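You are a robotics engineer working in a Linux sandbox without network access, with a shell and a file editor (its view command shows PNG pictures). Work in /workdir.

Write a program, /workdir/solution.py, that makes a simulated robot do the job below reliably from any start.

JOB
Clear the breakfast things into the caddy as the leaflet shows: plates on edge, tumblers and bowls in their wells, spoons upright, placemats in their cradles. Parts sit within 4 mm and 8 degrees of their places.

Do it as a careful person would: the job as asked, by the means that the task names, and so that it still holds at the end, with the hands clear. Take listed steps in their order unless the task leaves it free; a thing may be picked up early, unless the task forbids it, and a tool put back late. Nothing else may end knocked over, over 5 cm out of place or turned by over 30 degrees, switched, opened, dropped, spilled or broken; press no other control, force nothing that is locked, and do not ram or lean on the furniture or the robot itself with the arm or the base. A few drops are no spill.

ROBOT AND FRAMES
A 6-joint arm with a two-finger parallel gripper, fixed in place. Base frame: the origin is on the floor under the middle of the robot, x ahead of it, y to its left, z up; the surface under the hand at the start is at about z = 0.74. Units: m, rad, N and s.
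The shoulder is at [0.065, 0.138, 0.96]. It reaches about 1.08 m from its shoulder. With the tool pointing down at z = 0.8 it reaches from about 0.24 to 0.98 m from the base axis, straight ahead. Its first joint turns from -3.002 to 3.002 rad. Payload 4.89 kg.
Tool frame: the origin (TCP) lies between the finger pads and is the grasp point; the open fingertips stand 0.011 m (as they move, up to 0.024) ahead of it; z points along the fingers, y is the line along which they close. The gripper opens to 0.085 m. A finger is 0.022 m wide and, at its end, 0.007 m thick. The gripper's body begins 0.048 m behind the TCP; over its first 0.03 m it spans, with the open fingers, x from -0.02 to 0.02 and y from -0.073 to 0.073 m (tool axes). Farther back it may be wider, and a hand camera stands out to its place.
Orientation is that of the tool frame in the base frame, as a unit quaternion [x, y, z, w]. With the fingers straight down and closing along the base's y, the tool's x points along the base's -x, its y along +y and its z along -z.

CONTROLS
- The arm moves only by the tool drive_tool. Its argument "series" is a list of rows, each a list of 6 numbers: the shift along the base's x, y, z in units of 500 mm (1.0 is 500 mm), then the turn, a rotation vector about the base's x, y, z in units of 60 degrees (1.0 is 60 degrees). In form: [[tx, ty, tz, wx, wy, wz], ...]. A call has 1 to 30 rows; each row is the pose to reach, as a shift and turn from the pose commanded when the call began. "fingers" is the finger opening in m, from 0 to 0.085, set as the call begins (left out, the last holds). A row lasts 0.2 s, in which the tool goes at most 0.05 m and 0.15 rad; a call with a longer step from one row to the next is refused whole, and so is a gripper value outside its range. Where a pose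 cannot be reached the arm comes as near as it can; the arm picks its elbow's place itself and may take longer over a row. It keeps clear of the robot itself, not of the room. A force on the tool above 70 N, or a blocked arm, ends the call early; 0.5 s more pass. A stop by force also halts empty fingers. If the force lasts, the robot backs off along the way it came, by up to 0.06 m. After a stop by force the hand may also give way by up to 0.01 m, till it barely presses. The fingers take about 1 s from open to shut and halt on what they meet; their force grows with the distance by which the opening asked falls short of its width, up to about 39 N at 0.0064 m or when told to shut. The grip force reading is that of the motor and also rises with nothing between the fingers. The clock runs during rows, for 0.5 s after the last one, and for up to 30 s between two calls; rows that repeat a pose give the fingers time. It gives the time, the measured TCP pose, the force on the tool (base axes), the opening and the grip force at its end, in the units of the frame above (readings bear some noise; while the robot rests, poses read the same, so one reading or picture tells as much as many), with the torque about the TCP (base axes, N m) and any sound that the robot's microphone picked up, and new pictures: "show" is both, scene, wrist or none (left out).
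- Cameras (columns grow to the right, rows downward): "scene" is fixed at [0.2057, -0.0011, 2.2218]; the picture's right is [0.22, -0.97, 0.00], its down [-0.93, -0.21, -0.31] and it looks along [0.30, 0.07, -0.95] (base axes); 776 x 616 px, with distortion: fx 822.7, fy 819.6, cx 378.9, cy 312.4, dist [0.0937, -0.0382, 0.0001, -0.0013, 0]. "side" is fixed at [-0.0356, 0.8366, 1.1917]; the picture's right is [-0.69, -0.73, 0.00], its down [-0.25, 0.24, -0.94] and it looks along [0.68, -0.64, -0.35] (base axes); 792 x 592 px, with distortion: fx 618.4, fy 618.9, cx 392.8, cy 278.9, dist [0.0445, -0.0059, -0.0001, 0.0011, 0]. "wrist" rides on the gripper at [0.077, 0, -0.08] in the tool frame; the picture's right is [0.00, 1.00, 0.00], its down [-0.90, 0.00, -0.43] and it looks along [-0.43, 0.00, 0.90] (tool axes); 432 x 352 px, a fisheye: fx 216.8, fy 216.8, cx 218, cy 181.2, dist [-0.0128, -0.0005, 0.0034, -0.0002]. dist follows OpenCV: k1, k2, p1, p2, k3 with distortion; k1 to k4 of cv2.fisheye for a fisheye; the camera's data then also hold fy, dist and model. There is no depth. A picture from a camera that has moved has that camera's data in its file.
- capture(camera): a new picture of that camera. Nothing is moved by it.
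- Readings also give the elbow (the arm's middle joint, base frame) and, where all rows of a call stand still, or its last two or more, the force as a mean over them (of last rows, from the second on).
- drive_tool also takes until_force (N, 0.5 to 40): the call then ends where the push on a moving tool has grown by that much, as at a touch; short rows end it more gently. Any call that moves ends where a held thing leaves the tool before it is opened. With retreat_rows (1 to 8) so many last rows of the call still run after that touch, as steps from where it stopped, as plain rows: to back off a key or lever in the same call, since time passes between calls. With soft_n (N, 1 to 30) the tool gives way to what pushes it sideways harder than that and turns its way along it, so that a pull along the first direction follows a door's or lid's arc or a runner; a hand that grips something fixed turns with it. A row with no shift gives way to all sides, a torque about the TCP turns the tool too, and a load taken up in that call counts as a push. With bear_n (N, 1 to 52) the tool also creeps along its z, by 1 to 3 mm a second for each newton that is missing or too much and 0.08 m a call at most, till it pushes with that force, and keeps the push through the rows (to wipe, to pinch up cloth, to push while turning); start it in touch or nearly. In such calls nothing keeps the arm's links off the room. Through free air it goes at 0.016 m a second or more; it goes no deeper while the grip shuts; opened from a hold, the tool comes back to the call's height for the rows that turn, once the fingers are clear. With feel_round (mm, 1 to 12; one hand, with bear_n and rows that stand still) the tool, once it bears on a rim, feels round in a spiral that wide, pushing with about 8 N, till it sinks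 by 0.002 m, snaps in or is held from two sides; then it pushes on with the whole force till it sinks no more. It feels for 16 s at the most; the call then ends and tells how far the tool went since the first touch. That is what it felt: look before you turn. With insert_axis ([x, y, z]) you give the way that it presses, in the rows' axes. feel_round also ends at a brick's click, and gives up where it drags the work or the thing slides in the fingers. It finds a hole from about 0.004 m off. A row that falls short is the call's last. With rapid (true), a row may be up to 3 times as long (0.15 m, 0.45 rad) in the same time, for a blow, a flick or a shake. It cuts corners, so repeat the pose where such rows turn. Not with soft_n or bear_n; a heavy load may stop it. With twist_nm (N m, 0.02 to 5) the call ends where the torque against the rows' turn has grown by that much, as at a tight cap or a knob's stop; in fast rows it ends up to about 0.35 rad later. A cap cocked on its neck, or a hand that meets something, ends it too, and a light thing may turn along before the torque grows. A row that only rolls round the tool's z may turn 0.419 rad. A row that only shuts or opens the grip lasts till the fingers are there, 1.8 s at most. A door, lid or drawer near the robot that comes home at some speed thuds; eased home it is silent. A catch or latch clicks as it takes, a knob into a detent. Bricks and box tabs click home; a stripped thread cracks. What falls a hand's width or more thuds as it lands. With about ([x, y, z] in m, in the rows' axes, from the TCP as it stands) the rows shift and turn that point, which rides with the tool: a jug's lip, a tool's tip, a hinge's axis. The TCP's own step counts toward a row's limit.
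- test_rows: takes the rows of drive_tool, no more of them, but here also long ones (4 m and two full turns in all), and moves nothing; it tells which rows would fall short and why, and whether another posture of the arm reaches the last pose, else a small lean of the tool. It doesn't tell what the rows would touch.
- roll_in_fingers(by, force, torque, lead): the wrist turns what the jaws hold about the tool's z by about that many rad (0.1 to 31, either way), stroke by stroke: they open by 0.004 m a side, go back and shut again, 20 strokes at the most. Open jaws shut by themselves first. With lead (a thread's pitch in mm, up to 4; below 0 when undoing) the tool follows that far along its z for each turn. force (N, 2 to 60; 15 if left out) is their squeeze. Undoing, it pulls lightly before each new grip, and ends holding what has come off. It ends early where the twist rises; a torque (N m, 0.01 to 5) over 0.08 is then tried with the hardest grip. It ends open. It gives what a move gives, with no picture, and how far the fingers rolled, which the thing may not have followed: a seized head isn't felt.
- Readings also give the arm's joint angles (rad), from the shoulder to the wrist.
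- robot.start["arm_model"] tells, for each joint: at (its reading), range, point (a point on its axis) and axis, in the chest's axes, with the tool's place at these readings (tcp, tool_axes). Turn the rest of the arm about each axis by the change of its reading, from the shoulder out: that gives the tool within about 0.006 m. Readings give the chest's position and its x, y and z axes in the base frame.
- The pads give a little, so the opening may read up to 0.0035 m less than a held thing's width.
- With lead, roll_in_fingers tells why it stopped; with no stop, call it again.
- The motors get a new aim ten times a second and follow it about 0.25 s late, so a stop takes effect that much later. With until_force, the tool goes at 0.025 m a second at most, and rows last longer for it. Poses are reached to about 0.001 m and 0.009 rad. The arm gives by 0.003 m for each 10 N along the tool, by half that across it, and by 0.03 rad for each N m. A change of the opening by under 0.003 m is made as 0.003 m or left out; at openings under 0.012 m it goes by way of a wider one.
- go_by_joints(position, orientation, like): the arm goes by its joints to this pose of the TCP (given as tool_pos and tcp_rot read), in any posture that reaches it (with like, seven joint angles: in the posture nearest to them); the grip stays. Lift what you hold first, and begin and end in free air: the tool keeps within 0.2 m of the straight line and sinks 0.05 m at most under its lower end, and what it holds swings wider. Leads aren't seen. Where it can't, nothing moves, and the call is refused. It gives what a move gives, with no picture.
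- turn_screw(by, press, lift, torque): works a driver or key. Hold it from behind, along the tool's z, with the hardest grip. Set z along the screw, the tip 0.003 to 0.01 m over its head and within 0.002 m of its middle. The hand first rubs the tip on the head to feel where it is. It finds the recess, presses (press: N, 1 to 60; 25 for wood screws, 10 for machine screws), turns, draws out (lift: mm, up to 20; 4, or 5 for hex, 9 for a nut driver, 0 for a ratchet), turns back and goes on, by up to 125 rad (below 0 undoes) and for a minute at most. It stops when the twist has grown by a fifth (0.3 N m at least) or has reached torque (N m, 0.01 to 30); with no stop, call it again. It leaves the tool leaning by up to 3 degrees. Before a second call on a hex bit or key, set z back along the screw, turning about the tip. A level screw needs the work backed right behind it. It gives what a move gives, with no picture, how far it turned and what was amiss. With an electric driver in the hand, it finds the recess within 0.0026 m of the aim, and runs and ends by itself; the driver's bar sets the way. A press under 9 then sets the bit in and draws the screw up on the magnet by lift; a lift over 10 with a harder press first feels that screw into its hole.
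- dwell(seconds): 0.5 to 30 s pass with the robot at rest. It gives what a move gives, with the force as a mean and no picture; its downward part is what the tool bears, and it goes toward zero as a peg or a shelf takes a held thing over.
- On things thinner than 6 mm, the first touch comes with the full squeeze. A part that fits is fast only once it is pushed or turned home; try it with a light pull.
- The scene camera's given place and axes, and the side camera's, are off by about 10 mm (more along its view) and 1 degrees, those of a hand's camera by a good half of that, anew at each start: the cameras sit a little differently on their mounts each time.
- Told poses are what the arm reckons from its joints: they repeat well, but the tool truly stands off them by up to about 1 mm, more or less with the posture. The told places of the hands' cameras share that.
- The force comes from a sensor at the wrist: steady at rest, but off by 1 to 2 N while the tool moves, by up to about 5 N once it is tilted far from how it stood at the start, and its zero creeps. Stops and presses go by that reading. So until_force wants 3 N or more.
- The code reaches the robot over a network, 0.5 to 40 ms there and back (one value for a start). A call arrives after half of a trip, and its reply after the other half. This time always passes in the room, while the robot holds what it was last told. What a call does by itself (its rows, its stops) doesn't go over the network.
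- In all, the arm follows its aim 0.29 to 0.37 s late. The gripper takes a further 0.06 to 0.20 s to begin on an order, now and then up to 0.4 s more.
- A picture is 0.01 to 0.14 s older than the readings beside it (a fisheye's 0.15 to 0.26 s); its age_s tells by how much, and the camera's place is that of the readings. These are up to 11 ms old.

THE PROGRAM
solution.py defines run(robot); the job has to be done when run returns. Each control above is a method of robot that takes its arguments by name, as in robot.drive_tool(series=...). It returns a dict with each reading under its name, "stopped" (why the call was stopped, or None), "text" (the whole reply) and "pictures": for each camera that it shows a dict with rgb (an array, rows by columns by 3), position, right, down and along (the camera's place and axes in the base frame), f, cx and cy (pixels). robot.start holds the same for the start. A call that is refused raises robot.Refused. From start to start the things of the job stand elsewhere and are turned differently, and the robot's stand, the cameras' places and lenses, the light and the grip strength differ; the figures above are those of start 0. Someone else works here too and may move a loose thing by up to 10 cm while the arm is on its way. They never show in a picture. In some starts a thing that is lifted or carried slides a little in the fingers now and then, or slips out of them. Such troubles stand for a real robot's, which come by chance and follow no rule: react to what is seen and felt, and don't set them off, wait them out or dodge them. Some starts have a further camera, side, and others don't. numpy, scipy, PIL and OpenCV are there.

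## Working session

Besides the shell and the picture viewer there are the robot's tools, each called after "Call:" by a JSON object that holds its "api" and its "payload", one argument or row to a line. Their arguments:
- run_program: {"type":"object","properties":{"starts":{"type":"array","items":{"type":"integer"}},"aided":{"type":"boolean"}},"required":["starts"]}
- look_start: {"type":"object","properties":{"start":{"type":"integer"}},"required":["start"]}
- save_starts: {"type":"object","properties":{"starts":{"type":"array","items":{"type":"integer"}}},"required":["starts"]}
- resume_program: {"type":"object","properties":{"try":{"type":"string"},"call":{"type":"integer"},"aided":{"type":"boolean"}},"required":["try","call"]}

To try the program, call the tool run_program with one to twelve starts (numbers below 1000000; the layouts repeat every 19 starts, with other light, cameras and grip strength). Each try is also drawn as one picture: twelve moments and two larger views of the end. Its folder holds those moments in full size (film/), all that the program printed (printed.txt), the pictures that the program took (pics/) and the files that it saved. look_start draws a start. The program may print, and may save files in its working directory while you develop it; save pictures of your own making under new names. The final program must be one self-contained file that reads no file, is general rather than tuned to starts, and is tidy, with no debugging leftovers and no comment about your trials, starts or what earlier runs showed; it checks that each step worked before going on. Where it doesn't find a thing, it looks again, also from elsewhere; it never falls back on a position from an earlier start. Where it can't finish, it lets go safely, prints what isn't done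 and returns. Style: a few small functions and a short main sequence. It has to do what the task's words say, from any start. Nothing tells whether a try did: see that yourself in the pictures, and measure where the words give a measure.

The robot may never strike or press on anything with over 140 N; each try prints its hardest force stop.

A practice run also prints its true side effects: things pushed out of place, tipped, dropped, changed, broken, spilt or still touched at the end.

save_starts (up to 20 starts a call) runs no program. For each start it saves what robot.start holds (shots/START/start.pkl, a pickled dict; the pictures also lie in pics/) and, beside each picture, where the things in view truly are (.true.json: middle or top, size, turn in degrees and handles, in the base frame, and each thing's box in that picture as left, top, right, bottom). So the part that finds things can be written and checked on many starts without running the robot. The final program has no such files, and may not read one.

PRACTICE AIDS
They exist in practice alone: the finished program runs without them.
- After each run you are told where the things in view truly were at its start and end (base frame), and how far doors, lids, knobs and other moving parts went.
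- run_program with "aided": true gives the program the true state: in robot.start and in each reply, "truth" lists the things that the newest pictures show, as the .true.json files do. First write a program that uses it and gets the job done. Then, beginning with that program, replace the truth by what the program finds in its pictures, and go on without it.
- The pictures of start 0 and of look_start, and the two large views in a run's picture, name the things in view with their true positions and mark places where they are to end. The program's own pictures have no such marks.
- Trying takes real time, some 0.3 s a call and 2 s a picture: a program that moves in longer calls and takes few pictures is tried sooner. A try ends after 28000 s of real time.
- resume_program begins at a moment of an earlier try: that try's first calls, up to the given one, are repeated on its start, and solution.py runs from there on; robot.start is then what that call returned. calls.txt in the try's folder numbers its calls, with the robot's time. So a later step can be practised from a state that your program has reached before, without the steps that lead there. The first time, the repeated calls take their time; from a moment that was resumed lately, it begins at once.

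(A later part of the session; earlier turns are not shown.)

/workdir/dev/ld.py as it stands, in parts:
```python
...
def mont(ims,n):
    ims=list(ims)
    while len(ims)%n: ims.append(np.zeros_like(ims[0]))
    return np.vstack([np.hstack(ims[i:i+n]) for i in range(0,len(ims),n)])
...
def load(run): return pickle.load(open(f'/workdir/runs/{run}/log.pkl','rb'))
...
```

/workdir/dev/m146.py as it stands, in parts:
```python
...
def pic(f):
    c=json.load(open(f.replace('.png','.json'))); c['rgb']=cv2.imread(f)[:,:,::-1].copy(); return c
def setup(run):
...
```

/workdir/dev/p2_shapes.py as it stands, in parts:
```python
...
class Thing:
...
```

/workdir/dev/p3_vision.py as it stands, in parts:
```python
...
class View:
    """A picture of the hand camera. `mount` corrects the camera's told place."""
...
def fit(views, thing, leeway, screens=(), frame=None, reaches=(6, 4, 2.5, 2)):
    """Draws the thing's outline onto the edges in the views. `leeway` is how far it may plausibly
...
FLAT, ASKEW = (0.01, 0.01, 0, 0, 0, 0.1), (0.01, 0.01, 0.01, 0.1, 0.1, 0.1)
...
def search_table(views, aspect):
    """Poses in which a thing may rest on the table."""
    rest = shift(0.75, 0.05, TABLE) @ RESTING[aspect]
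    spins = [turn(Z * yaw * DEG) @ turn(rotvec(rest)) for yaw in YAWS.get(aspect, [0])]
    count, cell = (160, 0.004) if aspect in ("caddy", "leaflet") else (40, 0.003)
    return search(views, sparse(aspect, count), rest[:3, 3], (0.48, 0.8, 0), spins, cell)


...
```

```bash
cd /workdir; ls runs | tail -40 | tr '\n' ' '; echo; grep -H "slipped\|did not go in\|get hold" runs/0[3-4]*/printed.txt | sed 's/printed.txt:Looking again: the//' | sort | uniq -c; cat dev/matdrop.py; cat dev/trials.py | head -50
```

```text
038_start244 038_start246 039_start229 039_start244 039_start248 040_start250 040_start253 040_start258 041_start134 041_start135 041_start136 041_start137 041_start138 041_start139 042_start140 042_start141 042_start142 042_start143 042_start144 042_start145 042_start146 043_start146 044_start146 045_start146 045_start260 046_start260 047_start147 047_start148 047_start149 047_start150 047_start151 047_start165 048_start152 048_start153 048_start154 048_start155 048_start156 048_start158 049_start25 049_start6 
      1 runs/030_start120/ spoon did not go in
      1 runs/031_start198/printed.txt:{'Looking again: the fingers did not get hold of the plate': 1, 'Looking again: stopped in row 21: the held thing left the tool; the commanded pose is now': 1}
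      1 runs/031_start203/printed.txt:{'Looking again: the fingers did not get hold of the bowl': 1, 'Looking again: the tumbler is not where it was': 1}
      1 runs/033_start217/printed.txt:{'Looking again: the fingers did not get hold of the plate': 1, 'Looking again: the placemat has been moved': 1}
      1 runs/033_start220/printed.txt:{'Looking again: the fingers did not get hold of the plate': 1, 'Looking again: the spoon did not go in': 1}
      1 runs/033_start222/printed.txt:{'Looking again: the fingers did not get hold of the bowl': 1, 'Looking again: stopped in row 6: the held thing left the tool; the commanded pose is now t': 1}
      1 runs/036_start129/ spoon did not go in
      1 runs/036_start131/ tumbler did not go in
      1 runs/038_start244/printed.txt:{'Looking again: the plate may not be where it was put': 1, 'Looking again: the plate did not go in': 1, 'Looking again: the tumbler has been moved': 1}
      9 runs/042_start146/ fingers did not get hold of the bowl
      1 runs/045_start146/printed.txt:{'Looking again: the fingers did not get hold of the tumbler': 1, 'Looking again: stopped in row 24: the held thing left the tool; the commanded pose is now': 1, 'Looking again: stopped in row 8: the held thing left the tool; the commanded pose is now t': 1}
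      1 runs/047_start147/ tumbler did not go in
      1 runs/047_start150/ fingers did not get hold of the bowl
      1 runs/047_start151/ tumbler did not go in
      1 runs/048_start154/ fingers did not get hold of the plate
      1 runs/048_start155/ fingers did not get hold of the plate
      1 runs/048_start158/ fingers did not get hold of the plate


def run(robot):
    hand = Hand(robot)
    scene = explore(hand)
    back, front = PLACES["placemat"]
    persist(hand, scene, lambda attempt: fill(hand, scene, "placemat", back, 1.5))
    C = scene.caddy.pose

    def say(tag):
        r = robot.capture(camera="scene")
        out = []
        for t in r["truth"]:
            if t["name"] == "rolled placemat":
                p = apply(inv(C), t["centre"])
                if norm(p - back[:3, 3]) > 0.006:
                    out.append("%s yaw %d" % ((1000 * p).round().astype(int), (t["yaw"] - np.degrees(np.arctan2(C[1, 0], C[0, 0])) + 90) % 180 - 90))
        print("Not", tag, out)

    def step(x, y, z, yaw):
        free = [t for t in scene.of("placemat") if scene.misfit(t, back) > 3] or scene.of("placemat")
        if not free:
            return True
        thing = free[0]
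        others = scene.besides(thing)
        goals = [scene.caddy.pose @ shift(x, y, z) @ turn(Z * yaw * DEG) @ LYING @ spin for spin in PUT_SPINS["placemat"]]
        plan = choose(thing, goals, others, scene.failed) or choose(thing, goals, others, [], True)
        if not plan:
            return not relocate(hand, scene, thing, [], others)
        spin, opening, grip, goal = plan
        scene.busy = thing
        grasp(hand, scene, thing, spin, opening, grip)
        load = Thing("placemat", inv(grip))
        scene.things.remove(thing)
        hand.move(shift(z=0.011) @ hand.pose, pace=0.006)
        check_grip(hand, load)
        hand.travel(goal @ inv(load.pose), scene.besides(), load)
        hand.fingers(0.05)
        thing.pose = goal
        withdraw(hand)
        robot.dwell(seconds=4)
        say("%d %d yaw %d n%d:" % (1000 * x, 1000 * y, yaw, len(scene.things) - 7))
        scene.doubt = goal[:3, 3]
        return True

    rng = np.random.default_rng(int(1e7 * abs(hand.mount[0])))
    for i in rng.permutation(len(TRIALS)):
        if scene.doubt is not None:
            take_stock(hand, scene, [around(scene.doubt), SURVEYS[0]])
        if not scene.of("placemat"):
            break
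        persist(hand, scene, lambda _: step(*TRIALS[i]))
TRIALS = [(x, -0.1057 - 0.0257 * x / 0.34, 0.0705, 0) for x in (-0.27, -0.23, -0.19, -0.16, -0.13, -0.09, -0.05)]
```

```bash
cd /workdir; cat dev/calls.sh; cat dev/build.sh; cat dev/harness.py; cat dev/ck.py; cat dev/pm.py
```

```text
#!/bin/bash
awk '{d=$2-p; p=$2; printf "%s:%s ", $1, ($4=="capture"?"C":sprintf("%.1f",d)); if(NR%25==0) printf "\n[%s] ", $2}' /workdir/runs/$1/calls.txt
#!/bin/bash
cd /workdir/dev; cat p0_geom.py p1_kin.py p2_shapes.py p3_vision.py p4_hand.py p5_plan.py p6_job.py $@ > ../solution.py; python3 -c "import ast;ast.parse(open('../solution.py').read())"


# ======== development harness
import pickle as _pk, traceback as _tb, time as _tm, sys as _sys
_run = run
_DROP = globals().get('_DROP')
_S = dict(n=0, hand=None, scene=None, tag='', loaded=0)
_KIND={'clearing caddy':'caddy','breakfast plate':'plate','steel curry bowl':'bowl','steel tumbler':'tumbler','breakfast spoon':'spoon','rolled placemat':'placemat','leaflet':'leaflet'}
class _Proxy:
    def __init__(s, robot): s._r = robot; s.start = robot.start; s.Refused = robot.Refused; s.log = []; s.n = 0; s.last = robot.start; s.truth = []
    def __getattr__(s, name):
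        f = getattr(s._r, name)
        def call(**k):
            s.n += 1
            r = f(**k)
            if name == 'capture':
                sc = _S['scene']; s.truth = r.get('truth') or []
                s.log.append(dict(n=s.n, pic=r['pictures'][k['camera']], tool_pos=s.last['tool_pos'], tcp_rot=s.last['tcp_rot'], width=s.last['width'], truth=r.get('truth'), mount=_S['hand'].mount.copy(),
                    known=[(t.kind, t.pose.copy()) for t in sc.besides()] if sc else [], by=_sys._getframe(2).f_code.co_name))
                print('    [pic %d call %d %s]' % (len(s.log) - 1, s.n, s.log[-1]['by']))
            elif 'tool_pos' in r:
                s.last = r
                extra = [l[:70] for l in r['text'].split('\n') if l.split(':')[0] not in ('time_s', 'tool_pos', 'tcp_rot', 'force', 'mean force', 'wrist_torque', 'width', 'grasp_force', 'stops so far', 'joint angles', 'elbow', "joints allow a turn about the tool's z of", 'chest position', 'chest axes')]
                if extra: print('    [call %d] %s F=%s w=%s' % (s.n, ' | '.join(extra), r['force'], r['width']))
            return r
        return call
def _wrap(owner, name, after):
    f = getattr(owner, name) if owner else globals()[name]
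    def g(*a, **k):
        r = f(*a, **k); after(r, *a, **k); return r
    if owner: setattr(owner, name, g)
    else: globals()[name] = g
_wrap(Hand, '__init__', lambda r, s, *a: _S.update(hand=s))
_wrap(Scene, '__init__', lambda r, s, *a: _S.update(scene=s))
def _err(t):
    d = [np.array(u['centre']) - t.pose[:3, 3] for u in _S['p'].truth if _KIND[u['name']] == t.kind]
    if t.kind == 'caddy': d = [e * (1, 1, 0) for e in d]
    return (1000 * min(d, key=norm)).round(1) if d else ''
def _fitted(r, views, thing, *a, **k):
    by = _sys._getframe(2).f_code.co_name
    if by == '<genexpr>': return
    if by == 'candidates' or r.sight < 0.4 and by == 'confirm' and _sys._getframe(3).f_code.co_name == 'check': return
    if by == 'confirm': by = _sys._getframe(3).f_code.co_name
    print('  fit %s %s n%d share %.2f sight %.2f moved %s %.1fdeg err %s' % (by, r.kind, len(views), r.share, r.sight, (1000 * (r.pose - thing.pose)[:3, 3]).round(1), norm(rotvec(r.pose @ inv(thing.pose))) / DEG, _err(r)))
_wrap(None, 'fit', _fitted); _wrap(None, 'refit', _fitted)
_cand = Scene.candidates
def _cand2(s, views, kind):
    c = sorted(_cand(s, views, kind), key=lambda g: -g[0])
    print('  cand', kind, ' '.join('%.2f(%.2f s%.1f %s t%d)' % (q, t.share, t.sight, t.pose[:3, 3].round(3), np.arccos(np.clip(t.pose[2, 2], -1, 1)) / DEG) for q, t in c[:5]))
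    return c
Scene.candidates = _cand2
_wrap(Hand, 'feel', lambda r, s, *a, **k: print('  feel short %.1f' % (1000 * r), _sys._getframe(2).f_code.co_name) if r > .0015 else 0)
_tr = transfer
def transfer(hand, scene, thing, spin, opening, grip, goal):
    print('== %s from %s to %s opening %.3f  t=%.0f cpu=%.0f' % (thing.kind, thing.pose[:3, 3].round(3), goal[:3, 3].round(3), opening, _S['p'].last['time_s'], _tm.process_time()))
    _tr(hand, scene, thing, spin, opening, grip, goal)
    print('  misfit %.2f' % min(scene.misfit(thing, p) for p in PLACES[thing.kind]), (1000 * min((((thing.pose - scene.seat(thing.kind, p))[:3, 3] @ scene.caddy.pose[:3, :3]) for p in PLACES[thing.kind]), key=norm)).round(1))
_trav = Hand.travel
def _travel(s, goal, things, load=None):
    if load is not None and _DROP:
        _S['loaded'] += 1
        rng = np.random.default_rng(int(1e6 * abs(s.mount[0])) + _S['loaded'])
        if load.kind in _DROP and _S.get(load.kind, 0) < _TIMES and rng.random() < .7:
            path = route(s.pose, goal, s.opening, things, load, s.area)
            ks = [k for k in range(2, 24) if apply(path[k], load.surface())[:, 2].min() > TABLE + _ABOVE]
            if len(ks) > 3:
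                _S[load.kind] = _S.get(load.kind, 0) + 1
                k = int(rng.choice(ks))
                s.move(*path[:k], pace=0.02)
                print('  DROP', load.kind, 'at', k, apply(inv(_S['scene'].caddy.pose), (s.pose @ load.pose)[:3, 3]).round(3))
                s.follow([path[k]], 0.005, fingers=min(s.opening + .02, .085)); s.move(backed(s.pose, .03))
                raise Setback('test drop')
    _trav(s, goal, things, load)
Hand.travel = _travel
def run(robot):
    np.set_printoptions(suppress=True, linewidth=200)
    p = _S['p'] = _Proxy(robot)
    out = _sys.stdout; _sys.stdout = open('trace.txt', 'w', buffering=1)
    try: _run(p)
    except Exception: _tb.print_exc(file=_sys.stdout); print('CRASH', file=out)
    finally:
        print('END t=%.0f cpu=%.0f' % (p.last['time_s'], _tm.process_time()))
        _sys.stdout.close(); _sys.stdout = out
        for l in open('trace.txt'):
            if l.startswith(('Look', 'Not')): _S.setdefault('said', []).append(l[:90].strip())
        import collections; print("\n".join("%s x%d" % i for i in collections.Counter(_S.get("said", [])).items()))
        _pk.dump(p.log, open('log.pkl', 'wb'))
_wrap(None, 'check_rack', lambda r, hand, scene: print('  gauged', [(1000 * min((((t.pose - scene.seat('plate', p))[:3, 3] @ scene.caddy.pose[:3, :3]) for p in PLACES['plate']), key=norm)).round(1) for t in scene.of('plate') if t.aspect == 'racked']))
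# end lines (pasted) -> offsets in the caddy's axes, mm; the caddy's turn is told in whole degrees, so it is refined within +-0.5
exec(open('/workdir/dev/ld.py').read())
import sys
for l in open(sys.argv[1]):
    if not l.strip(): continue
    T=[(KIND[n.strip()],np.array(eval(c)),float(y)) for n,c,y in re.findall(r'([a-z ]+) middle (\[.*?\]), turned (\S+) deg',l)]
    def offs(dy):
        C=shift(*T[0][1][:2],TABLE)@turn(Z*(T[0][2]+dy)*DEG)
        return [(k,1000*min((apply(inv(C),c)-p[:3,3] for kk,c,_ in T if kk==k),key=norm)) for k in ORDER for p in PLACES[k]]
    dy=min(np.linspace(-.5,.5,11),key=lambda dy:sum((d[0]**2 if k=='plate' else d@d) for k,d in offs(dy)))
    print(l.split()[0],'%.1f'%dy,' '.join('%s %.1f'%(k[:3] if k!='placemat' else 'mat',norm(d)) for k,d in offs(dy)),'| plates',[d.round(1).tolist() for k,d in offs(dy)[:2]])
__name__='x'
exec(open('m146.py').read())
for r in sys.argv[1:]:
    mount,caddy,fs=setup(r)
    sc=Scene(caddy,Thing('leaflet',shift(2,0,0))); sc.things=[Thing(k,sc.seat(k,p)) for k in ORDER for p in PLACES[k]]
    W=[View(pic(f),.085,mount) for f in fs[-6:]]; C=caddy.pose; o=r+' caddy %s %.2f'%((1000*C[:2,3]).round(1),yaw(C))
    for t,p in zip(sc.of('plate'),PLACES['plate']):
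        s=max((fit(W[-2:],st,IN_SLOT,sc.besides(t),st.pose) for st in [Thing('plate',t.pose@shift(x)) for x in (0,-.003,.003)]),key=lambda s:s.share)
        d=1000*(apply(inv(C),s.pose[:3,3])-p[:3,3]); o+=' | plate %s %.1f'%(d.round(1),norm(d))
    for t in sc.of('placemat'):
        s=refit(W[:4],t,FLAT,sc.besides(t)); d=1000*(s.pose-t.pose)[:3,3]@C[:3,:3]; o+=' | mat %s'%d[:2].round(1)
    print(o,flush=True)
```

```bash
cd /workdir; dev/build.sh; cp solution.py old/solution_050.py; mkdir -p old/src050; cp dev/p[0-6]_*.py old/src050/; for r in 048_start154 048_start155 048_start158; do echo == $r; cat runs/$r/printed.txt | cut -c1-200; ls runs/$r; ls runs/$r/pics | head -30 | tr '\n' ' '; head -60 runs/$r/calls.txt | tail -32 | cut -c1-150; done
```

```text
== 048_start154
Looking again: the bowl has been moved
Looking again: the tumbler has been moved
Looking again: the fingers did not get hold of the plate
calls.txt
film
film.png
pics
printed.txt
solution.py
000_scene.json 000_scene.png 000_side.json 000_side.png 000_wrist.json 000_wrist.png 002_wrist.json 002_wrist.png 005_wrist.json 005_wrist.png 007_wrist.json 007_wrist.png 010_wrist.json 010_wrist.png 012_wrist.json 012_wrist.png 015_wrist.json 015_wrist.png 018_wrist.json 018_wrist.png 020_wrist.json 020_wrist.png 023_wrist.json 023_wrist.png 025_wrist.json 025_wrist.png 028_wrist.json 028_wrist.png 030_wrist.json 030_wrist.png 29 83.7 s capture
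30 84.8 s drive_tool
31 89.3 s drive_tool
32 91.1 s drive_tool
33 92.4 s drive_tool
34 92.4 s capture
35 99.6 s drive_tool
36 99.7 s capture
37 100.8 s drive_tool
38 107.4 s drive_tool
39 114.1 s drive_tool
40 116.6 s drive_tool
41 118.2 s drive_tool
42 119.9 s drive_tool
43 119.9 s capture
44 124.3 s drive_tool
45 126.9 s drive_tool
46 127.0 s capture
47 128.1 s drive_tool
48 128.1 s capture
49 131.3 s drive_tool
50 135.7 s drive_tool
51 137.2 s drive_tool
52 137.2 s capture
53 138.9 s drive_tool
54 142.7 s drive_tool
55 144.9 s drive_tool
56 144.9 s capture
57 148.3 s drive_tool
58 148.3 s capture
59 151.8 s drive_tool
60 151.9 s capture
== 048_start155
Looking again: the fingers did not get hold of the plate
calls.txt
film
film.png
pics
printed.txt
solution.py
000_scene.json 000_scene.png 000_side.json 000_side.png 000_wrist.json 000_wrist.png 002_wrist.json 002_wrist.png 005_wrist.json 005_wrist.png 007_wrist.json 007_wrist.png 010_wrist.json 010_wrist.png 012_wrist.json 012_wrist.png 015_wrist.json 015_wrist.png 018_wrist.json 018_wrist.png 020_wrist.json 020_wrist.png 023_wrist.json 023_wrist.png 025_wrist.json 025_wrist.png 028_wrist.json 028_wrist.png 030_wrist.json 030_wrist.png 29 86.6 s capture
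30 87.7 s drive_tool
31 92.3 s drive_tool
32 94.2 s drive_tool
33 96.5 s drive_tool
34 97.8 s drive_tool
35 97.9 s capture
36 103.2 s drive_tool
37 103.2 s capture
38 104.3 s drive_tool
39 111.1 s drive_tool
40 114.0 s drive_tool
41 115.9 s drive_tool
42 118.0 s drive_tool
43 118.1 s capture
44 121.2 s drive_tool
45 124.4 s drive_tool
46 127.1 s drive_tool
47 128.6 s drive_tool
48 128.7 s capture
49 130.0 s drive_tool
50 134.6 s drive_tool
51 136.5 s drive_tool
52 138.4 s drive_tool
53 143.3 s drive_tool
54 147.9 s drive_tool
55 150.5 s drive_tool
56 150.5 s capture
57 153.9 s drive_tool
58 153.9 s capture
59 157.5 s drive_tool
60 157.5 s capture
== 048_start158
Looking again: stopped in row 5: the held thing left the tool; the commanded pose is now the measured one
Looking again: the fingers did not get hold of the plate
Looking again: stopped in row 10: the held thing left the tool; the commanded pose is now the measured one
Not done: a placemat is not in its place
calls.txt
film
film.png
pics
printed.txt
solution.py
000_scene.json 000_scene.png 000_side.json 000_side.png 000_wrist.json 000_wrist.png 002_wrist.json 002_wrist.png 005_wrist.json 005_wrist.png 007_wrist.json 007_wrist.png 010_wrist.json 010_wrist.png 012_wrist.json 012_wrist.png 015_wrist.json 015_wrist.png 018_wrist.json 018_wrist.png 020_wrist.json 020_wrist.png 023_wrist.json 023_wrist.png 025_wrist.json 025_wrist.png 028_wrist.json 028_wrist.png 030_wrist.json 030_wrist.png 29 78.4 s capture
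30 79.5 s drive_tool
31 83.9 s drive_tool
32 85.7 s drive_tool
33 86.9 s drive_tool
34 86.9 s capture
35 89.7 s drive_tool
36 91.1 s drive_tool
37 92.9 s drive_tool
38 96.5 s drive_tool
39 99.4 s drive_tool
40 101.8 s drive_tool
41 101.8 s capture
42 105.1 s drive_tool
43 105.2 s capture
44 108.6 s drive_tool
45 108.7 s capture
46 112.7 s drive_tool
47 112.8 s capture
48 118.0 s drive_tool
49 118.0 s capture
50 119.1 s drive_tool
51 119.1 s capture
52 125.9 s drive_tool
53 129.2 s drive_tool
54 132.0 s drive_tool
55 133.4 s drive_tool
56 133.4 s capture
57 134.4 s drive_tool
58 138.0 s drive_tool
59 139.4 s drive_tool
60 141.2 s drive_tool
```

```bash
cd /workdir; for r in 048_start154 048_start155; do echo $r; dev/calls.sh $r | head -8; echo; ls runs/$r/pics | grep png | sed 's/_wrist.png//' | tr '\n' ' '; echo; done; cat dev/m146.py; cat runs/048_start155/pics/000_wrist.json | head -c 600
```

```text
048_start154
1:4.2 2:C 3:3.1 4:C 5:3.1 6:C 7:2.8 8:C 9:3.8 10:C 11:3.7 12:C 13:9.4 14:C 15:3.6 16:C 17:3.6 18:C 19:4.1 20:C 21:5.8 22:C 23:1.2 24:C 25:27.1 
[75.6] 26:3.9 27:2.7 28:1.5 29:C 30:1.1 31:4.5 32:1.8 33:1.3 34:C 35:7.2 36:C 37:1.1 38:6.6 39:6.7 40:2.5 41:1.6 42:1.7 43:C 44:4.4 45:2.6 46:C 47:1.1 48:C 49:3.2 50:4.4 
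[135.7] 51:1.5 52:C 53:1.7 54:3.8 55:2.2 56:C 57:3.4 58:C 59:3.5 60:C 61:4.1 62:C 63:5.1 64:C 65:1.2 66:C 67:1.7 68:C 69:1.1 70:C 71:3.2 72:4.3 73:1.5 74:C 75:1.1 
[175.3] 76:4.5 77:1.6 78:1.1 79:C 80:1.3 81:1.9 82:2.1 83:1.6 84:C 85:4.4 86:2.5 87:C 88:1.1 89:C 90:1.6 91:C 92:1.1 93:C 94:3.3 95:3.2 96:2.6 97:1.5 98:C 99:1.9 100:3.7 
[216.5] 101:6.7 102:1.7 103:2.5 104:C 105:3.3 106:C 107:3.5 108:C 109:4.2 110:C 111:4.5 112:C 113:1.2 114:C 115:1.7 116:C 117:1.1 118:C 119:3.2 120:3.0 121:2.7 122:1.4 123:C 124:1.2 125:3.8 
[262.4] 126:1.5 127:1.8 128:4.7 129:5.2 130:2.2 131:C 132:3.4 133:C 134:3.6 135:C 136:4.1 137:C 138:4.5 139:C 140:1.2 141:C 142:5.4 143:C 144:1.1 145:C 146:3.1 147:3.2 148:2.6 149:1.5 150:C 
[311.6] 151:1.1 152:4.5 153:2.3 154:1.2 155:C 156:8.0 157:4.1 158:C 159:1.1 160:6.6 161:6.7 162:2.7 163:1.9 164:1.6 165:C 166:4.3 167:2.5 168:C 169:1.2 170:C 171:2.7 172:3.3 173:1.5 174:C 175:1.3 
[370.4] 176:4.5 177:2.1 178:1.2 179:C 180:7.3 181:1.3 182:C 183:1.2 184:6.5 185:1.9 186:2.0 187:C 188:2.2 189:5.0 190:1.9 191:C 192:1.3 193:4.5 194:2.0 195:1.3 196:C 197:6.0 198:1.3 199:C 200:1.2 

000_scene.png 000_side.png 000 002 005 007 010 012 015 018 020 023 025 028 030 037 043 046 055 059 061 066 071 074 076 078 081 083 085 087 092 098 103 107 109 111 113 119 126 128 130 133 135 137 139 141 147 156 158 161 163 165 167 170 172 177 183 186 195 198 200 204 210 213 219 223 229 232 237 243 248 252 257 262 268 270 275 281 286 289 296 306 309 314 319 321 328 334 340 343 349 360 362 367 373 376 382 388 393 397 403 408 410 412 414 416 418 
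048_start155
1:4.6 2:C 3:3.2 4:C 5:3.2 6:C 7:2.8 8:C 9:3.8 10:C 11:3.9 12:C 13:9.7 14:C 15:3.4 16:C 17:3.6 18:C 19:4.2 20:C 21:5.8 22:C 23:1.2 24:C 25:28.9 
[78.5] 26:3.6 27:2.9 28:1.5 29:C 30:1.1 31:4.6 32:1.9 33:2.3 34:1.3 35:C 36:5.3 37:C 38:1.1 39:6.8 40:2.9 41:1.9 42:2.1 43:C 44:3.1 45:3.2 46:2.7 47:1.5 48:C 49:1.3 50:4.6 
[134.6] 51:1.9 52:1.9 53:4.9 54:4.6 55:2.6 56:C 57:3.4 58:C 59:3.6 60:C 61:4.3 62:C 63:5.7 64:C 65:1.2 66:C 67:6.9 68:2.4 69:2.7 70:1.5 71:C 72:1.1 73:4.6 74:1.9 75:1.3 
[191.2] 76:C 77:8.0 78:C 79:1.1 80:6.7 81:6.8 82:2.5 83:1.9 84:1.7 85:C 86:4.4 87:2.5 88:C 89:1.2 90:C 91:1.7 92:C 93:1.2 94:C 95:3.3 96:4.0 97:2.8 98:1.5 99:C 100:1.4 
[244.1] 101:4.5 102:1.9 103:1.4 104:C 105:8.2 106:3.3 107:C 108:1.2 109:6.8 110:6.7 111:2.5 112:2.0 113:1.7 114:C 115:4.4 116:2.5 117:C 118:1.2 119:C 120:3.3 121:4.4 122:1.5 123:C 124:1.2 125:4.5 
[307.4] 126:2.0 127:1.1 128:C 129:1.4 130:1.9 131:1.8 132:1.7 133:C 134:4.4 135:2.6 136:C 137:1.2 138:C 139:3.0 140:6.0 141:2.3 142:1.5 143:C 144:1.2 145:4.5 146:1.9 147:1.3 148:C 149:6.6 150:1.3 
[355.3] 151:C 152:1.3 153:6.3 154:1.7 155:2.1 156:C 157:2.2 158:6.0 159:2.1 160:C 161:1.3 162:4.6 163:1.9 164:1.3 165:C 166:6.1 167:1.4 168:C 169:1.2 170:6.6 171:1.7 172:2.1 173:C 174:2.2 175:4.0 
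[411.6] 176:1.9 177:1.8 178:C 179:1.3 180:4.6 181:1.9 182:1.3 183:C 184:7.9 185:C 186:1.2 187:6.6 188:1.7 189:2.1 190:C 191:2.5 192:3.0 193:1.9 194:1.5 195:C 196:1.3 197:4.5 198:2.0 199:1.3 200:C 

000_scene.png 000_side.png 000 002 005 007 010 012 015 018 020 023 025 028 030 037 045 048 056 062 072 075 077 079 082 084 090 096 099 107 111 113 115 117 123 128 132 140 143 145 150 155 161 164 166 172 178 181 187 191 197 200 206 211 216 219 224 229 235 237 242 248 253 256 263 274 276 282 289 291 297 303 308 311 318 329 331 336 341 346 352 357 362 367 373 376 378 380 382 385 387 389 391 393 395 397 400 402 404 406 408 410 412 414 416 
exec(open('ld.py').read())
import sys
def pic(f):
    c=json.load(open(f.replace('.png','.json'))); c['rgb']=cv2.imread(f)[:,:,::-1].copy(); return c
def setup(run):
    fs=sorted(glob.glob(f'../runs/{run}/pics/*wrist.png'))
    mount=np.zeros(6)
    V=[View(pic(f),.085,mount) for f in fs[1:11]]
    caddy=find_caddy(V,(4,3))
    for seen,reaches in ((V[:6],(4,3)),(V,(8,6,4)),(V,(3,2,1.5))): caddy=fit(seen,caddy,FLAT+MOUNT,[caddy],reaches=reaches)
    W=[View(pic(f),.085,mount) for f in fs[-6:]]
    caddy=find_caddy(W,(6,4,3,2))
    return mount,caddy,fs
if __name__=='__main__':
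    out={}
    for r in sorted(glob.glob('../runs/04[12]_start*')):
        r=r.split('/')[-1]; out[r]=setup(r); out[r]=(out[r][0],out[r][1].pose,out[r][2]); print(r,flush=True)
    pickle.dump(out,open('ends.pkl','wb'))
{"position": [0.384, 0.2187, 1.0963], "right": [0.0002, 1.0, 0.0012], "down": [0.9024, -0.0006, 0.431], "along": [0.431, 0.0011, -0.9024], "f": 216.8, "cx": 218.0, "cy": 181.2, "fy": 216.8, "dist": [-0.0128, -0.0005, 0.0034, -0.0002], "model": "fisheye", "age_s": 0.19}
```

```bash
cd /workdir/dev; cat > v155.py <<'E'
exec(open('ld.py').read())
import sys
def caps(run):
    L=[l.split() for l in open(f'../runs/{run}/calls.txt')]
    cs=[int(l[0]) for l in L if l[3]=='capture']; fs=sorted(glob.glob(f'../runs/{run}/pics/*wrist.png'))[1:]
    return dict(zip(cs,fs))
if __name__=='__main__':
    c=caps(sys.argv[1]); ims=[]
    for n in map(int,sys.argv[2:]):
        im=cv2.imread(c[n]); im=(255*(im/255)**.75).astype(np.uint8); cv2.putText(im,str(n),(5,20),0,.7,(0,255,255),2); ims.append(im)
        j=json.load(open(c[n].replace('.png','.json'))); print(n,j['position'],j['along'])
    cv2.imwrite('/tmp/v.png',mont(ims,3))
E
python3 v155.py 048_start155 29 35 48 56 71 76
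```

```text
29 [0.9406, 0.3626, 0.8778] [0.4316, -0.625, -0.6504]
35 [0.9731, 0.3463, 0.8233] [0.4173, -0.6351, -0.65]
48 [0.6262, 0.4898, 0.9083] [0.3121, -0.4495, -0.8371]
56 [0.7366, 0.4091, 1.0784] [-0.295, -0.3093, -0.904]
71 [0.6861, 0.224, 0.9086] [0.1149, 0.5335, -0.838]
76 [0.6692, 0.243, 0.8536] [0.1183, 0.5359, -0.836]
```

View /tmp/v.png

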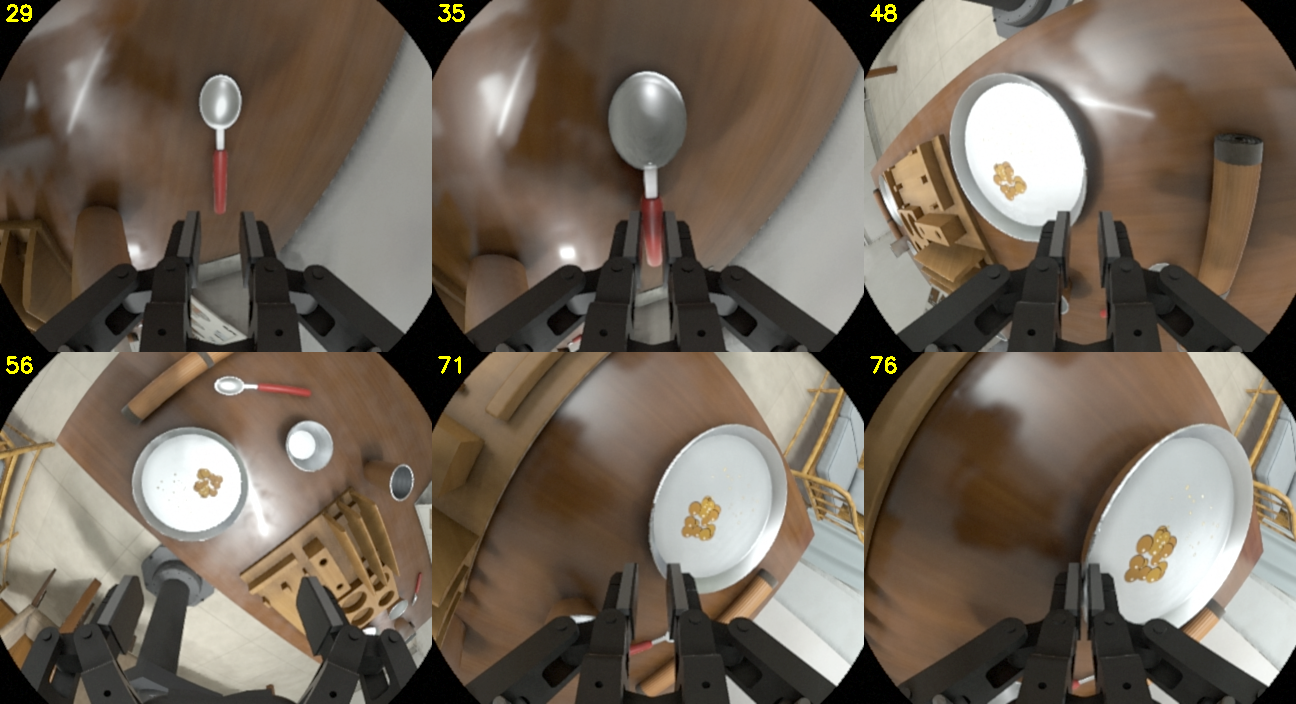

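```bash
cd /workdir/dev; cat > w155.py <<'E'
__name__='x'
exec(open('m146.py').read()); exec(open('v155.py').read())
def where(run,groups):
    mount,caddy,fs=setup(run); c=caps(run)
    for g in groups:
        V=[View(pic(c[n]),.085 if len(g)>1 else .016,mount) for n in g]
        out=[]
        for sc,pose in search_table(V,'plate')[:2]:
            t=fit(V,Thing('plate',pose),FLAT,[])
            out.append('%s share %.2f'%((1000*t.pose[:3,3]).round(1),t.share))
        print(run,g,out)
where('048_start155',[[2,4,6,8,10,12],[48],[56,58,60,62],[71]])
where('048_start154',[[2,4,6,8,10,12],[123],[131,133,135,137],[150]])
where('048_start158',[[2,4,6,8,10,12],[29],[41,43,45,47],[56]])
E
python3 w155.py; ../dev/calls.sh 048_start158 | head -5
```

```text
048_start155 [2, 4, 6, 8, 10, 12] ['[ 674.8 -284.   750. ] share 0.90', '[656.2 325.1 750. ] share 0.87']
048_start155 [48] ['[656.9 325.6 750. ] share 0.89', '[ 674.3 -281.6  750. ] share 0.87']
048_start155 [56, 58, 60, 62] ['[649.7 386.4 750. ] share 0.83', '[1066.    -8.8  750. ] share 0.37']
048_start155 [71] ['[649.7 386.  750. ] share 0.99', '[814.9 287.5 750. ] share 0.15']
048_start154 [2, 4, 6, 8, 10, 12] ['[ 574.2 -284.6  750. ] share 0.88', '[571.  328.4 750. ] share 0.88']
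048_start154 [123] ['[ 575.  -284.6  750. ] share 0.93', '[ 568.  -234.9  750. ] share 0.09']
048_start154 [131, 133, 135, 137] ['[ 611.1 -308.9  750. ] share 0.85', '[ 961.9 -654.5  750. ] share 0.23']
048_start154 [150] ['[ 610.7 -308.4  750. ] share 0.95', '[ 515.6 -272.7  750. ] share 0.09']
048_start158 [2, 4, 6, 8, 10, 12] ['[596.7 279.6 750. ] share 0.91', '[ 624.5 -334.6  750. ] share 0.91']
048_start158 [29] ['[598.1 280.7 750. ] share 0.90', '[628.9 293.7 750. ] share 0.14']
048_start158 [41, 43, 45, 47] ['[605.5 271.4 750. ] share 0.83', '[979.2 -51.1 750. ] share 0.31']
048_start158 [56] ['[606.2 271.9 750. ] share 0.95', '[635.1 293.7 750. ] share 0.15']
1:2.1 2:C 3:3.1 4:C 5:3.1 6:C 7:2.7 8:C 9:3.8 10:C 11:3.7 12:C 13:9.5 14:C 15:3.3 16:C 17:3.5 18:C 19:4.0 20:C 21:5.5 22:C 23:1.1 24:C 25:25.4 
[71.1] 26:3.3 27:2.6 28:1.4 29:C 30:1.1 31:4.4 32:1.8 33:1.2 34:C 35:2.8 36:1.4 37:1.8 38:3.6 39:2.9 40:2.4 41:C 42:3.3 43:C 44:3.4 45:C 46:4.0 47:C 48:5.2 49:C 50:1.1 
[119.1] 51:C 52:6.8 53:3.3 54:2.8 55:1.4 56:C 57:1.0 58:3.6 59:1.4 60:1.8 61:4.7 62:3.0 63:2.3 64:C 65:3.3 66:C 67:3.5 68:C 69:4.1 70:C 71:5.3 72:C 73:1.1 74:C 75:6.7 
[175.2] 76:3.7 77:2.6 78:1.4 79:C 80:1.3 81:4.4 82:2.0 83:1.2 84:C 85:7.4 86:C 87:1.0 88:6.6 89:6.6 90:2.4 91:1.9 92:1.6 93:C 94:4.3 95:2.2 96:C 97:1.1 98:C 99:1.6 100:C 
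[228.6] 101:1.1 102:C 103:3.2 104:3.1 105:2.6 106:1.4 107:C 108:1.3 109:4.4 110:2.0 111:1.2 112:C 113:8.0 114:2.6 115:C 116:1.1 117:6.6 118:6.6 119:2.6 120:1.6 121:1.6 122:C 123:4.3 124:2.4 125:C 
```

Call:
{"api": "run_program", "payload": {
  "starts": [177,159,160,161,162,163]
}}

```text
start 177: the program ran to its end; ended at 728 s after 319 calls; force stops 0; side effects: none; picture: runs/050_start177/film.png
truly, at the start (base frame, m): clearing caddy middle [0.7, -0.016, 0.784], turned -89.0 degrees; breakfast plate middle [0.597, 0.28, 0.75], turned -2.0 degrees; steel curry bowl middle [0.749, 0.226, 0.759], turned -102.0 degrees; steel tumbler middle [1.008, 0.216, 0.782], turned -84.0 degrees; breakfast spoon middle [0.884, 0.285, 0.746], turned 82.0 degrees; rolled placemat middle [0.715, 0.446, 0.757], turned 3.0 degrees; breakfast plate middle [0.625, -0.335, 0.75], turned -20.0 degrees; steel curry bowl middle [0.899, -0.052, 0.759], turned 80.0 degrees; steel tumbler middle [0.793, -0.363, 0.782], turned -100.0 degrees; breakfast spoon middle [0.869, -0.308, 0.746], turned -95.0 degrees; rolled placemat middle [0.662, -0.514, 0.757], turned -4.0 degrees
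truly, at the end (base frame, m): clearing caddy middle [0.7, -0.016, 0.784], turned -89.0 degrees; breakfast plate middle [0.809, 0.07, 0.841], turned -82.0 degrees; steel curry bowl middle [0.717, -0.152, 0.771], turned -103.0 degrees; steel tumbler middle [0.795, -0.072, 0.794], turned -26.0 degrees; breakfast spoon middle [0.706, 0.108, 0.824], turned 9.0 degrees; rolled placemat middle [0.594, -0.018, 0.769], turned -89.0 degrees; breakfast plate middle [0.777, 0.071, 0.841], turned -87.0 degrees; steel curry bowl middle [0.716, -0.075, 0.771], turned 66.0 degrees; steel tumbler middle [0.796, -0.151, 0.794], turned -103.0 degrees; breakfast spoon middle [0.706, 0.03, 0.824], turned 6.0 degrees; rolled placemat middle [0.647, -0.016, 0.769], turned 91.0 degrees

start 159: the program ran to its end; ended at 687 s after 300 calls; force stops 0; side effects: none; picture: runs/050_start159/film.png
truly, at the start (base frame, m): clearing caddy middle [0.575, 0.179, 0.784], turned -93.0 degrees; breakfast plate middle [0.525, 0.475, 0.75], turned -90.0 degrees; steel curry bowl middle [0.678, 0.515, 0.759], turned 5.0 degrees; steel tumbler middle [0.849, 0.289, 0.782], turned -167.0 degrees; breakfast spoon middle [0.753, 0.395, 0.746], turned 89.0 degrees; rolled placemat middle [0.566, 0.618, 0.757], turned 3.0 degrees; breakfast plate middle [0.525, -0.135, 0.75], turned -20.0 degrees; steel curry bowl middle [0.688, -0.073, 0.759], turned -90.0 degrees; steel tumbler middle [0.689, -0.181, 0.782], turned -96.0 degrees; breakfast spoon middle [0.76, -0.065, 0.746], turned -91.0 degrees; rolled placemat middle [0.648, -0.334, 0.757], turned -9.0 degrees
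truly, at the end (base frame, m): clearing caddy middle [0.575, 0.179, 0.784], turned -93.0 degrees; breakfast plate middle [0.689, 0.258, 0.841], turned -93.0 degrees; steel curry bowl middle [0.588, 0.119, 0.771], turned 2.0 degrees; steel tumbler middle [0.666, 0.114, 0.794], turned -168.0 degrees; breakfast spoon middle [0.59, 0.302, 0.824], turned 7.0 degrees; rolled placemat middle [0.471, 0.187, 0.769], turned 87.0 degrees; breakfast plate middle [0.657, 0.259, 0.841], turned 82.0 degrees; steel curry bowl middle [0.583, 0.041, 0.771], turned -90.0 degrees; steel tumbler middle [0.659, 0.038, 0.794], turned -94.0 degrees; breakfast spoon middle [0.585, 0.222, 0.824], turned 0.0 degrees; rolled placemat middle [0.522, 0.182, 0.769], turned 87.0 degrees

start 160: the program ran to its end; ended at 747 s after 334 calls; force stops 0; side effects: none; picture: runs/050_start160/film.png
truly, at the start (base frame, m): clearing caddy middle [0.559, -0.029, 0.784], turned 15.0 degrees; breakfast plate middle [0.453, 0.27, 0.75], turned -95.0 degrees; steel curry bowl middle [0.609, 0.277, 0.759], turned -80.0 degrees; steel tumbler middle [0.85, 0.142, 0.782], turned 164.0 degrees; breakfast spoon middle [0.733, 0.297, 0.746], turned 71.0 degrees; rolled placemat middle [0.596, 0.412, 0.757], turned 1.0 degrees; breakfast plate middle [0.475, -0.335, 0.75], turned -20.0 degrees; steel curry bowl middle [0.642, -0.3, 0.759], turned -92.0 degrees; steel tumbler middle [0.498, -0.584, 0.782], turned 147.0 degrees; breakfast spoon middle [0.73, -0.325, 0.746], turned -80.0 degrees; rolled placemat middle [0.515, -0.486, 0.757], turned 1.0 degrees
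truly, at the end (base frame, m): clearing caddy middle [0.559, -0.029, 0.784], turned 15.0 degrees; breakfast plate middle [0.456, 0.024, 0.841], turned -161.0 degrees; steel curry bowl middle [0.687, 0.021, 0.771], turned -81.0 degrees; steel tumbler middle [0.667, 0.095, 0.794], turned 162.0 degrees; breakfast spoon middle [0.513, -0.032, 0.824], turned 112.0 degrees; rolled placemat middle [0.57, -0.082, 0.769], turned 15.0 degrees; breakfast plate middle [0.445, 0.054, 0.841], turned 16.0 degrees; steel curry bowl middle [0.61, 0.001, 0.771], turned -89.0 degrees; steel tumbler middle [0.591, 0.076, 0.794], turned 147.0 degrees; breakfast spoon middle [0.436, -0.055, 0.824], turned 107.0 degrees; rolled placemat middle [0.587, -0.132, 0.769], turned 15.0 degrees
Not done: a plate is not in its place

start 161: the program ran to its end; ended at 653 s after 286 calls; force stops 0; side effects: none; picture: runs/050_start161/film.png
truly, at the start (base frame, m): clearing caddy middle [0.52, -0.022, 0.784], turned -87.0 degrees; breakfast plate middle [0.457, 0.274, 0.75], turned -90.0 degrees; steel curry bowl middle [0.608, 0.231, 0.759], turned -92.0 degrees; steel tumbler middle [0.458, 0.515, 0.782], turned -30.0 degrees; breakfast spoon middle [0.782, 0.23, 0.746], turned 105.0 degrees; rolled placemat middle [0.562, 0.406, 0.757], turned 1.0 degrees; breakfast plate middle [0.442, -0.337, 0.75], turned 173.0 degrees; steel curry bowl middle [0.634, -0.298, 0.759], turned -89.0 degrees; steel tumbler middle [0.521, -0.569, 0.782], turned -9.0 degrees; breakfast spoon middle [0.715, -0.343, 0.746], turned -82.0 degrees; rolled placemat middle [0.533, -0.49, 0.757], turned -2.0 degrees
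truly, at the end (base frame, m): clearing caddy middle [0.52, -0.022, 0.784], turned -87.0 degrees; breakfast plate middle [0.626, 0.068, 0.841], turned -88.0 degrees; steel curry bowl middle [0.539, -0.077, 0.771], turned -137.0 degrees; steel tumbler middle [0.617, -0.075, 0.794], turned -30.0 degrees; breakfast spoon middle [0.522, 0.102, 0.824], turned 11.0 degrees; rolled placemat middle [0.414, -0.026, 0.769], turned -87.0 degrees; breakfast plate middle [0.593, 0.067, 0.841], turned 94.0 degrees; steel curry bowl middle [0.542, -0.158, 0.771], turned -85.0 degrees; steel tumbler middle [0.62, -0.154, 0.794], turned -6.0 degrees; breakfast spoon middle [0.525, 0.022, 0.824], turned 11.0 degrees; rolled placemat middle [0.467, -0.024, 0.769], turned 93.0 degrees

start 162: the program ran to its end; ended at 635 s after 274 calls; force stops 0; side effects: none; picture: runs/050_start162/film.png
truly, at the start (base frame, m): clearing caddy middle [0.641, 0.075, 0.784], turned -88.0 degrees; breakfast plate middle [0.572, 0.372, 0.75], turned -95.0 degrees; steel curry bowl middle [0.687, 0.604, 0.759], turned 86.0 degrees; steel tumbler middle [0.897, 0.296, 0.782], turned 131.0 degrees; breakfast spoon middle [0.736, 0.37, 0.746], turned 94.0 degrees; rolled placemat middle [0.625, 0.512, 0.757], turned 0.0 degrees; breakfast plate middle [0.562, -0.225, 0.75], turned -93.0 degrees; steel curry bowl middle [0.735, -0.203, 0.759], turned -72.0 degrees; steel tumbler middle [0.74, -0.301, 0.782], turned -104.0 degrees; breakfast spoon middle [0.821, -0.234, 0.746], turned -93.0 degrees; rolled placemat middle [0.655, -0.407, 0.757], turned 6.0 degrees
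truly, at the end (base frame, m): clearing caddy middle [0.641, 0.075, 0.784], turned -88.0 degrees; breakfast plate middle [0.748, 0.163, 0.841], turned -89.0 degrees; steel curry bowl middle [0.659, 0.018, 0.771], turned 88.0 degrees; steel tumbler middle [0.737, 0.019, 0.794], turned 131.0 degrees; breakfast spoon middle [0.644, 0.199, 0.824], turned 13.0 degrees; rolled placemat middle [0.535, 0.071, 0.769], turned -88.0 degrees; breakfast plate middle [0.715, 0.164, 0.841], turned -84.0 degrees; steel curry bowl middle [0.662, -0.062, 0.771], turned -69.0 degrees; steel tumbler middle [0.741, -0.058, 0.794], turned -103.0 degrees; breakfast spoon middle [0.646, 0.12, 0.825], turned 74.0 degrees; rolled placemat middle [0.588, 0.074, 0.769], turned 93.0 degrees

start 163: the program ran to its end; ended at 758 s after 330 calls; force stops 0; side effects: none; picture: runs/050_start163/film.png
truly, at the start (base frame, m): clearing caddy middle [0.492, 0.082, 0.784], turned 88.0 degrees; breakfast plate middle [0.447, 0.383, 0.75], turned -91.0 degrees; steel curry bowl middle [0.864, 0.373, 0.759], turned -126.0 degrees; steel tumbler middle [0.601, 0.369, 0.782], turned -94.0 degrees; breakfast spoon middle [0.757, 0.298, 0.746], turned 95.0 degrees; rolled placemat middle [0.551, 0.54, 0.757], turned -6.0 degrees; breakfast plate middle [0.466, -0.216, 0.75], turned -6.0 degrees; steel curry bowl middle [0.634, -0.164, 0.759], turned -97.0 degrees; steel tumbler middle [0.636, -0.302, 0.782], turned -87.0 degrees; breakfast spoon middle [0.715, -0.217, 0.746], turned -88.0 degrees; rolled placemat middle [0.496, -0.421, 0.757], turned 19.0 degrees; leaflet middle [0.884, -0.047, 0.873], turned -99.0 degrees
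truly, at the end (base frame, m): clearing caddy middle [0.492, 0.082, 0.784], turned 88.0 degrees; breakfast plate middle [0.412, 0.0, 0.841], turned -90.0 degrees; steel curry bowl middle [0.48, 0.218, 0.771], turned -129.0 degrees; steel tumbler middle [0.403, 0.219, 0.794], turned -93.0 degrees; breakfast spoon middle [0.484, 0.038, 0.824], turned -2.0 degrees; rolled placemat middle [0.546, 0.08, 0.769], turned -92.0 degrees; breakfast plate middle [0.38, -0.001, 0.841], turned -84.0 degrees; steel curry bowl middle [0.478, 0.139, 0.771], turned -95.0 degrees; steel tumbler middle [0.399, 0.142, 0.794], turned -93.0 degrees; breakfast spoon middle [0.48, -0.042, 0.824], turned -173.0 degrees; rolled placemat middle [0.598, 0.078, 0.769], turned 88.0 degrees
```

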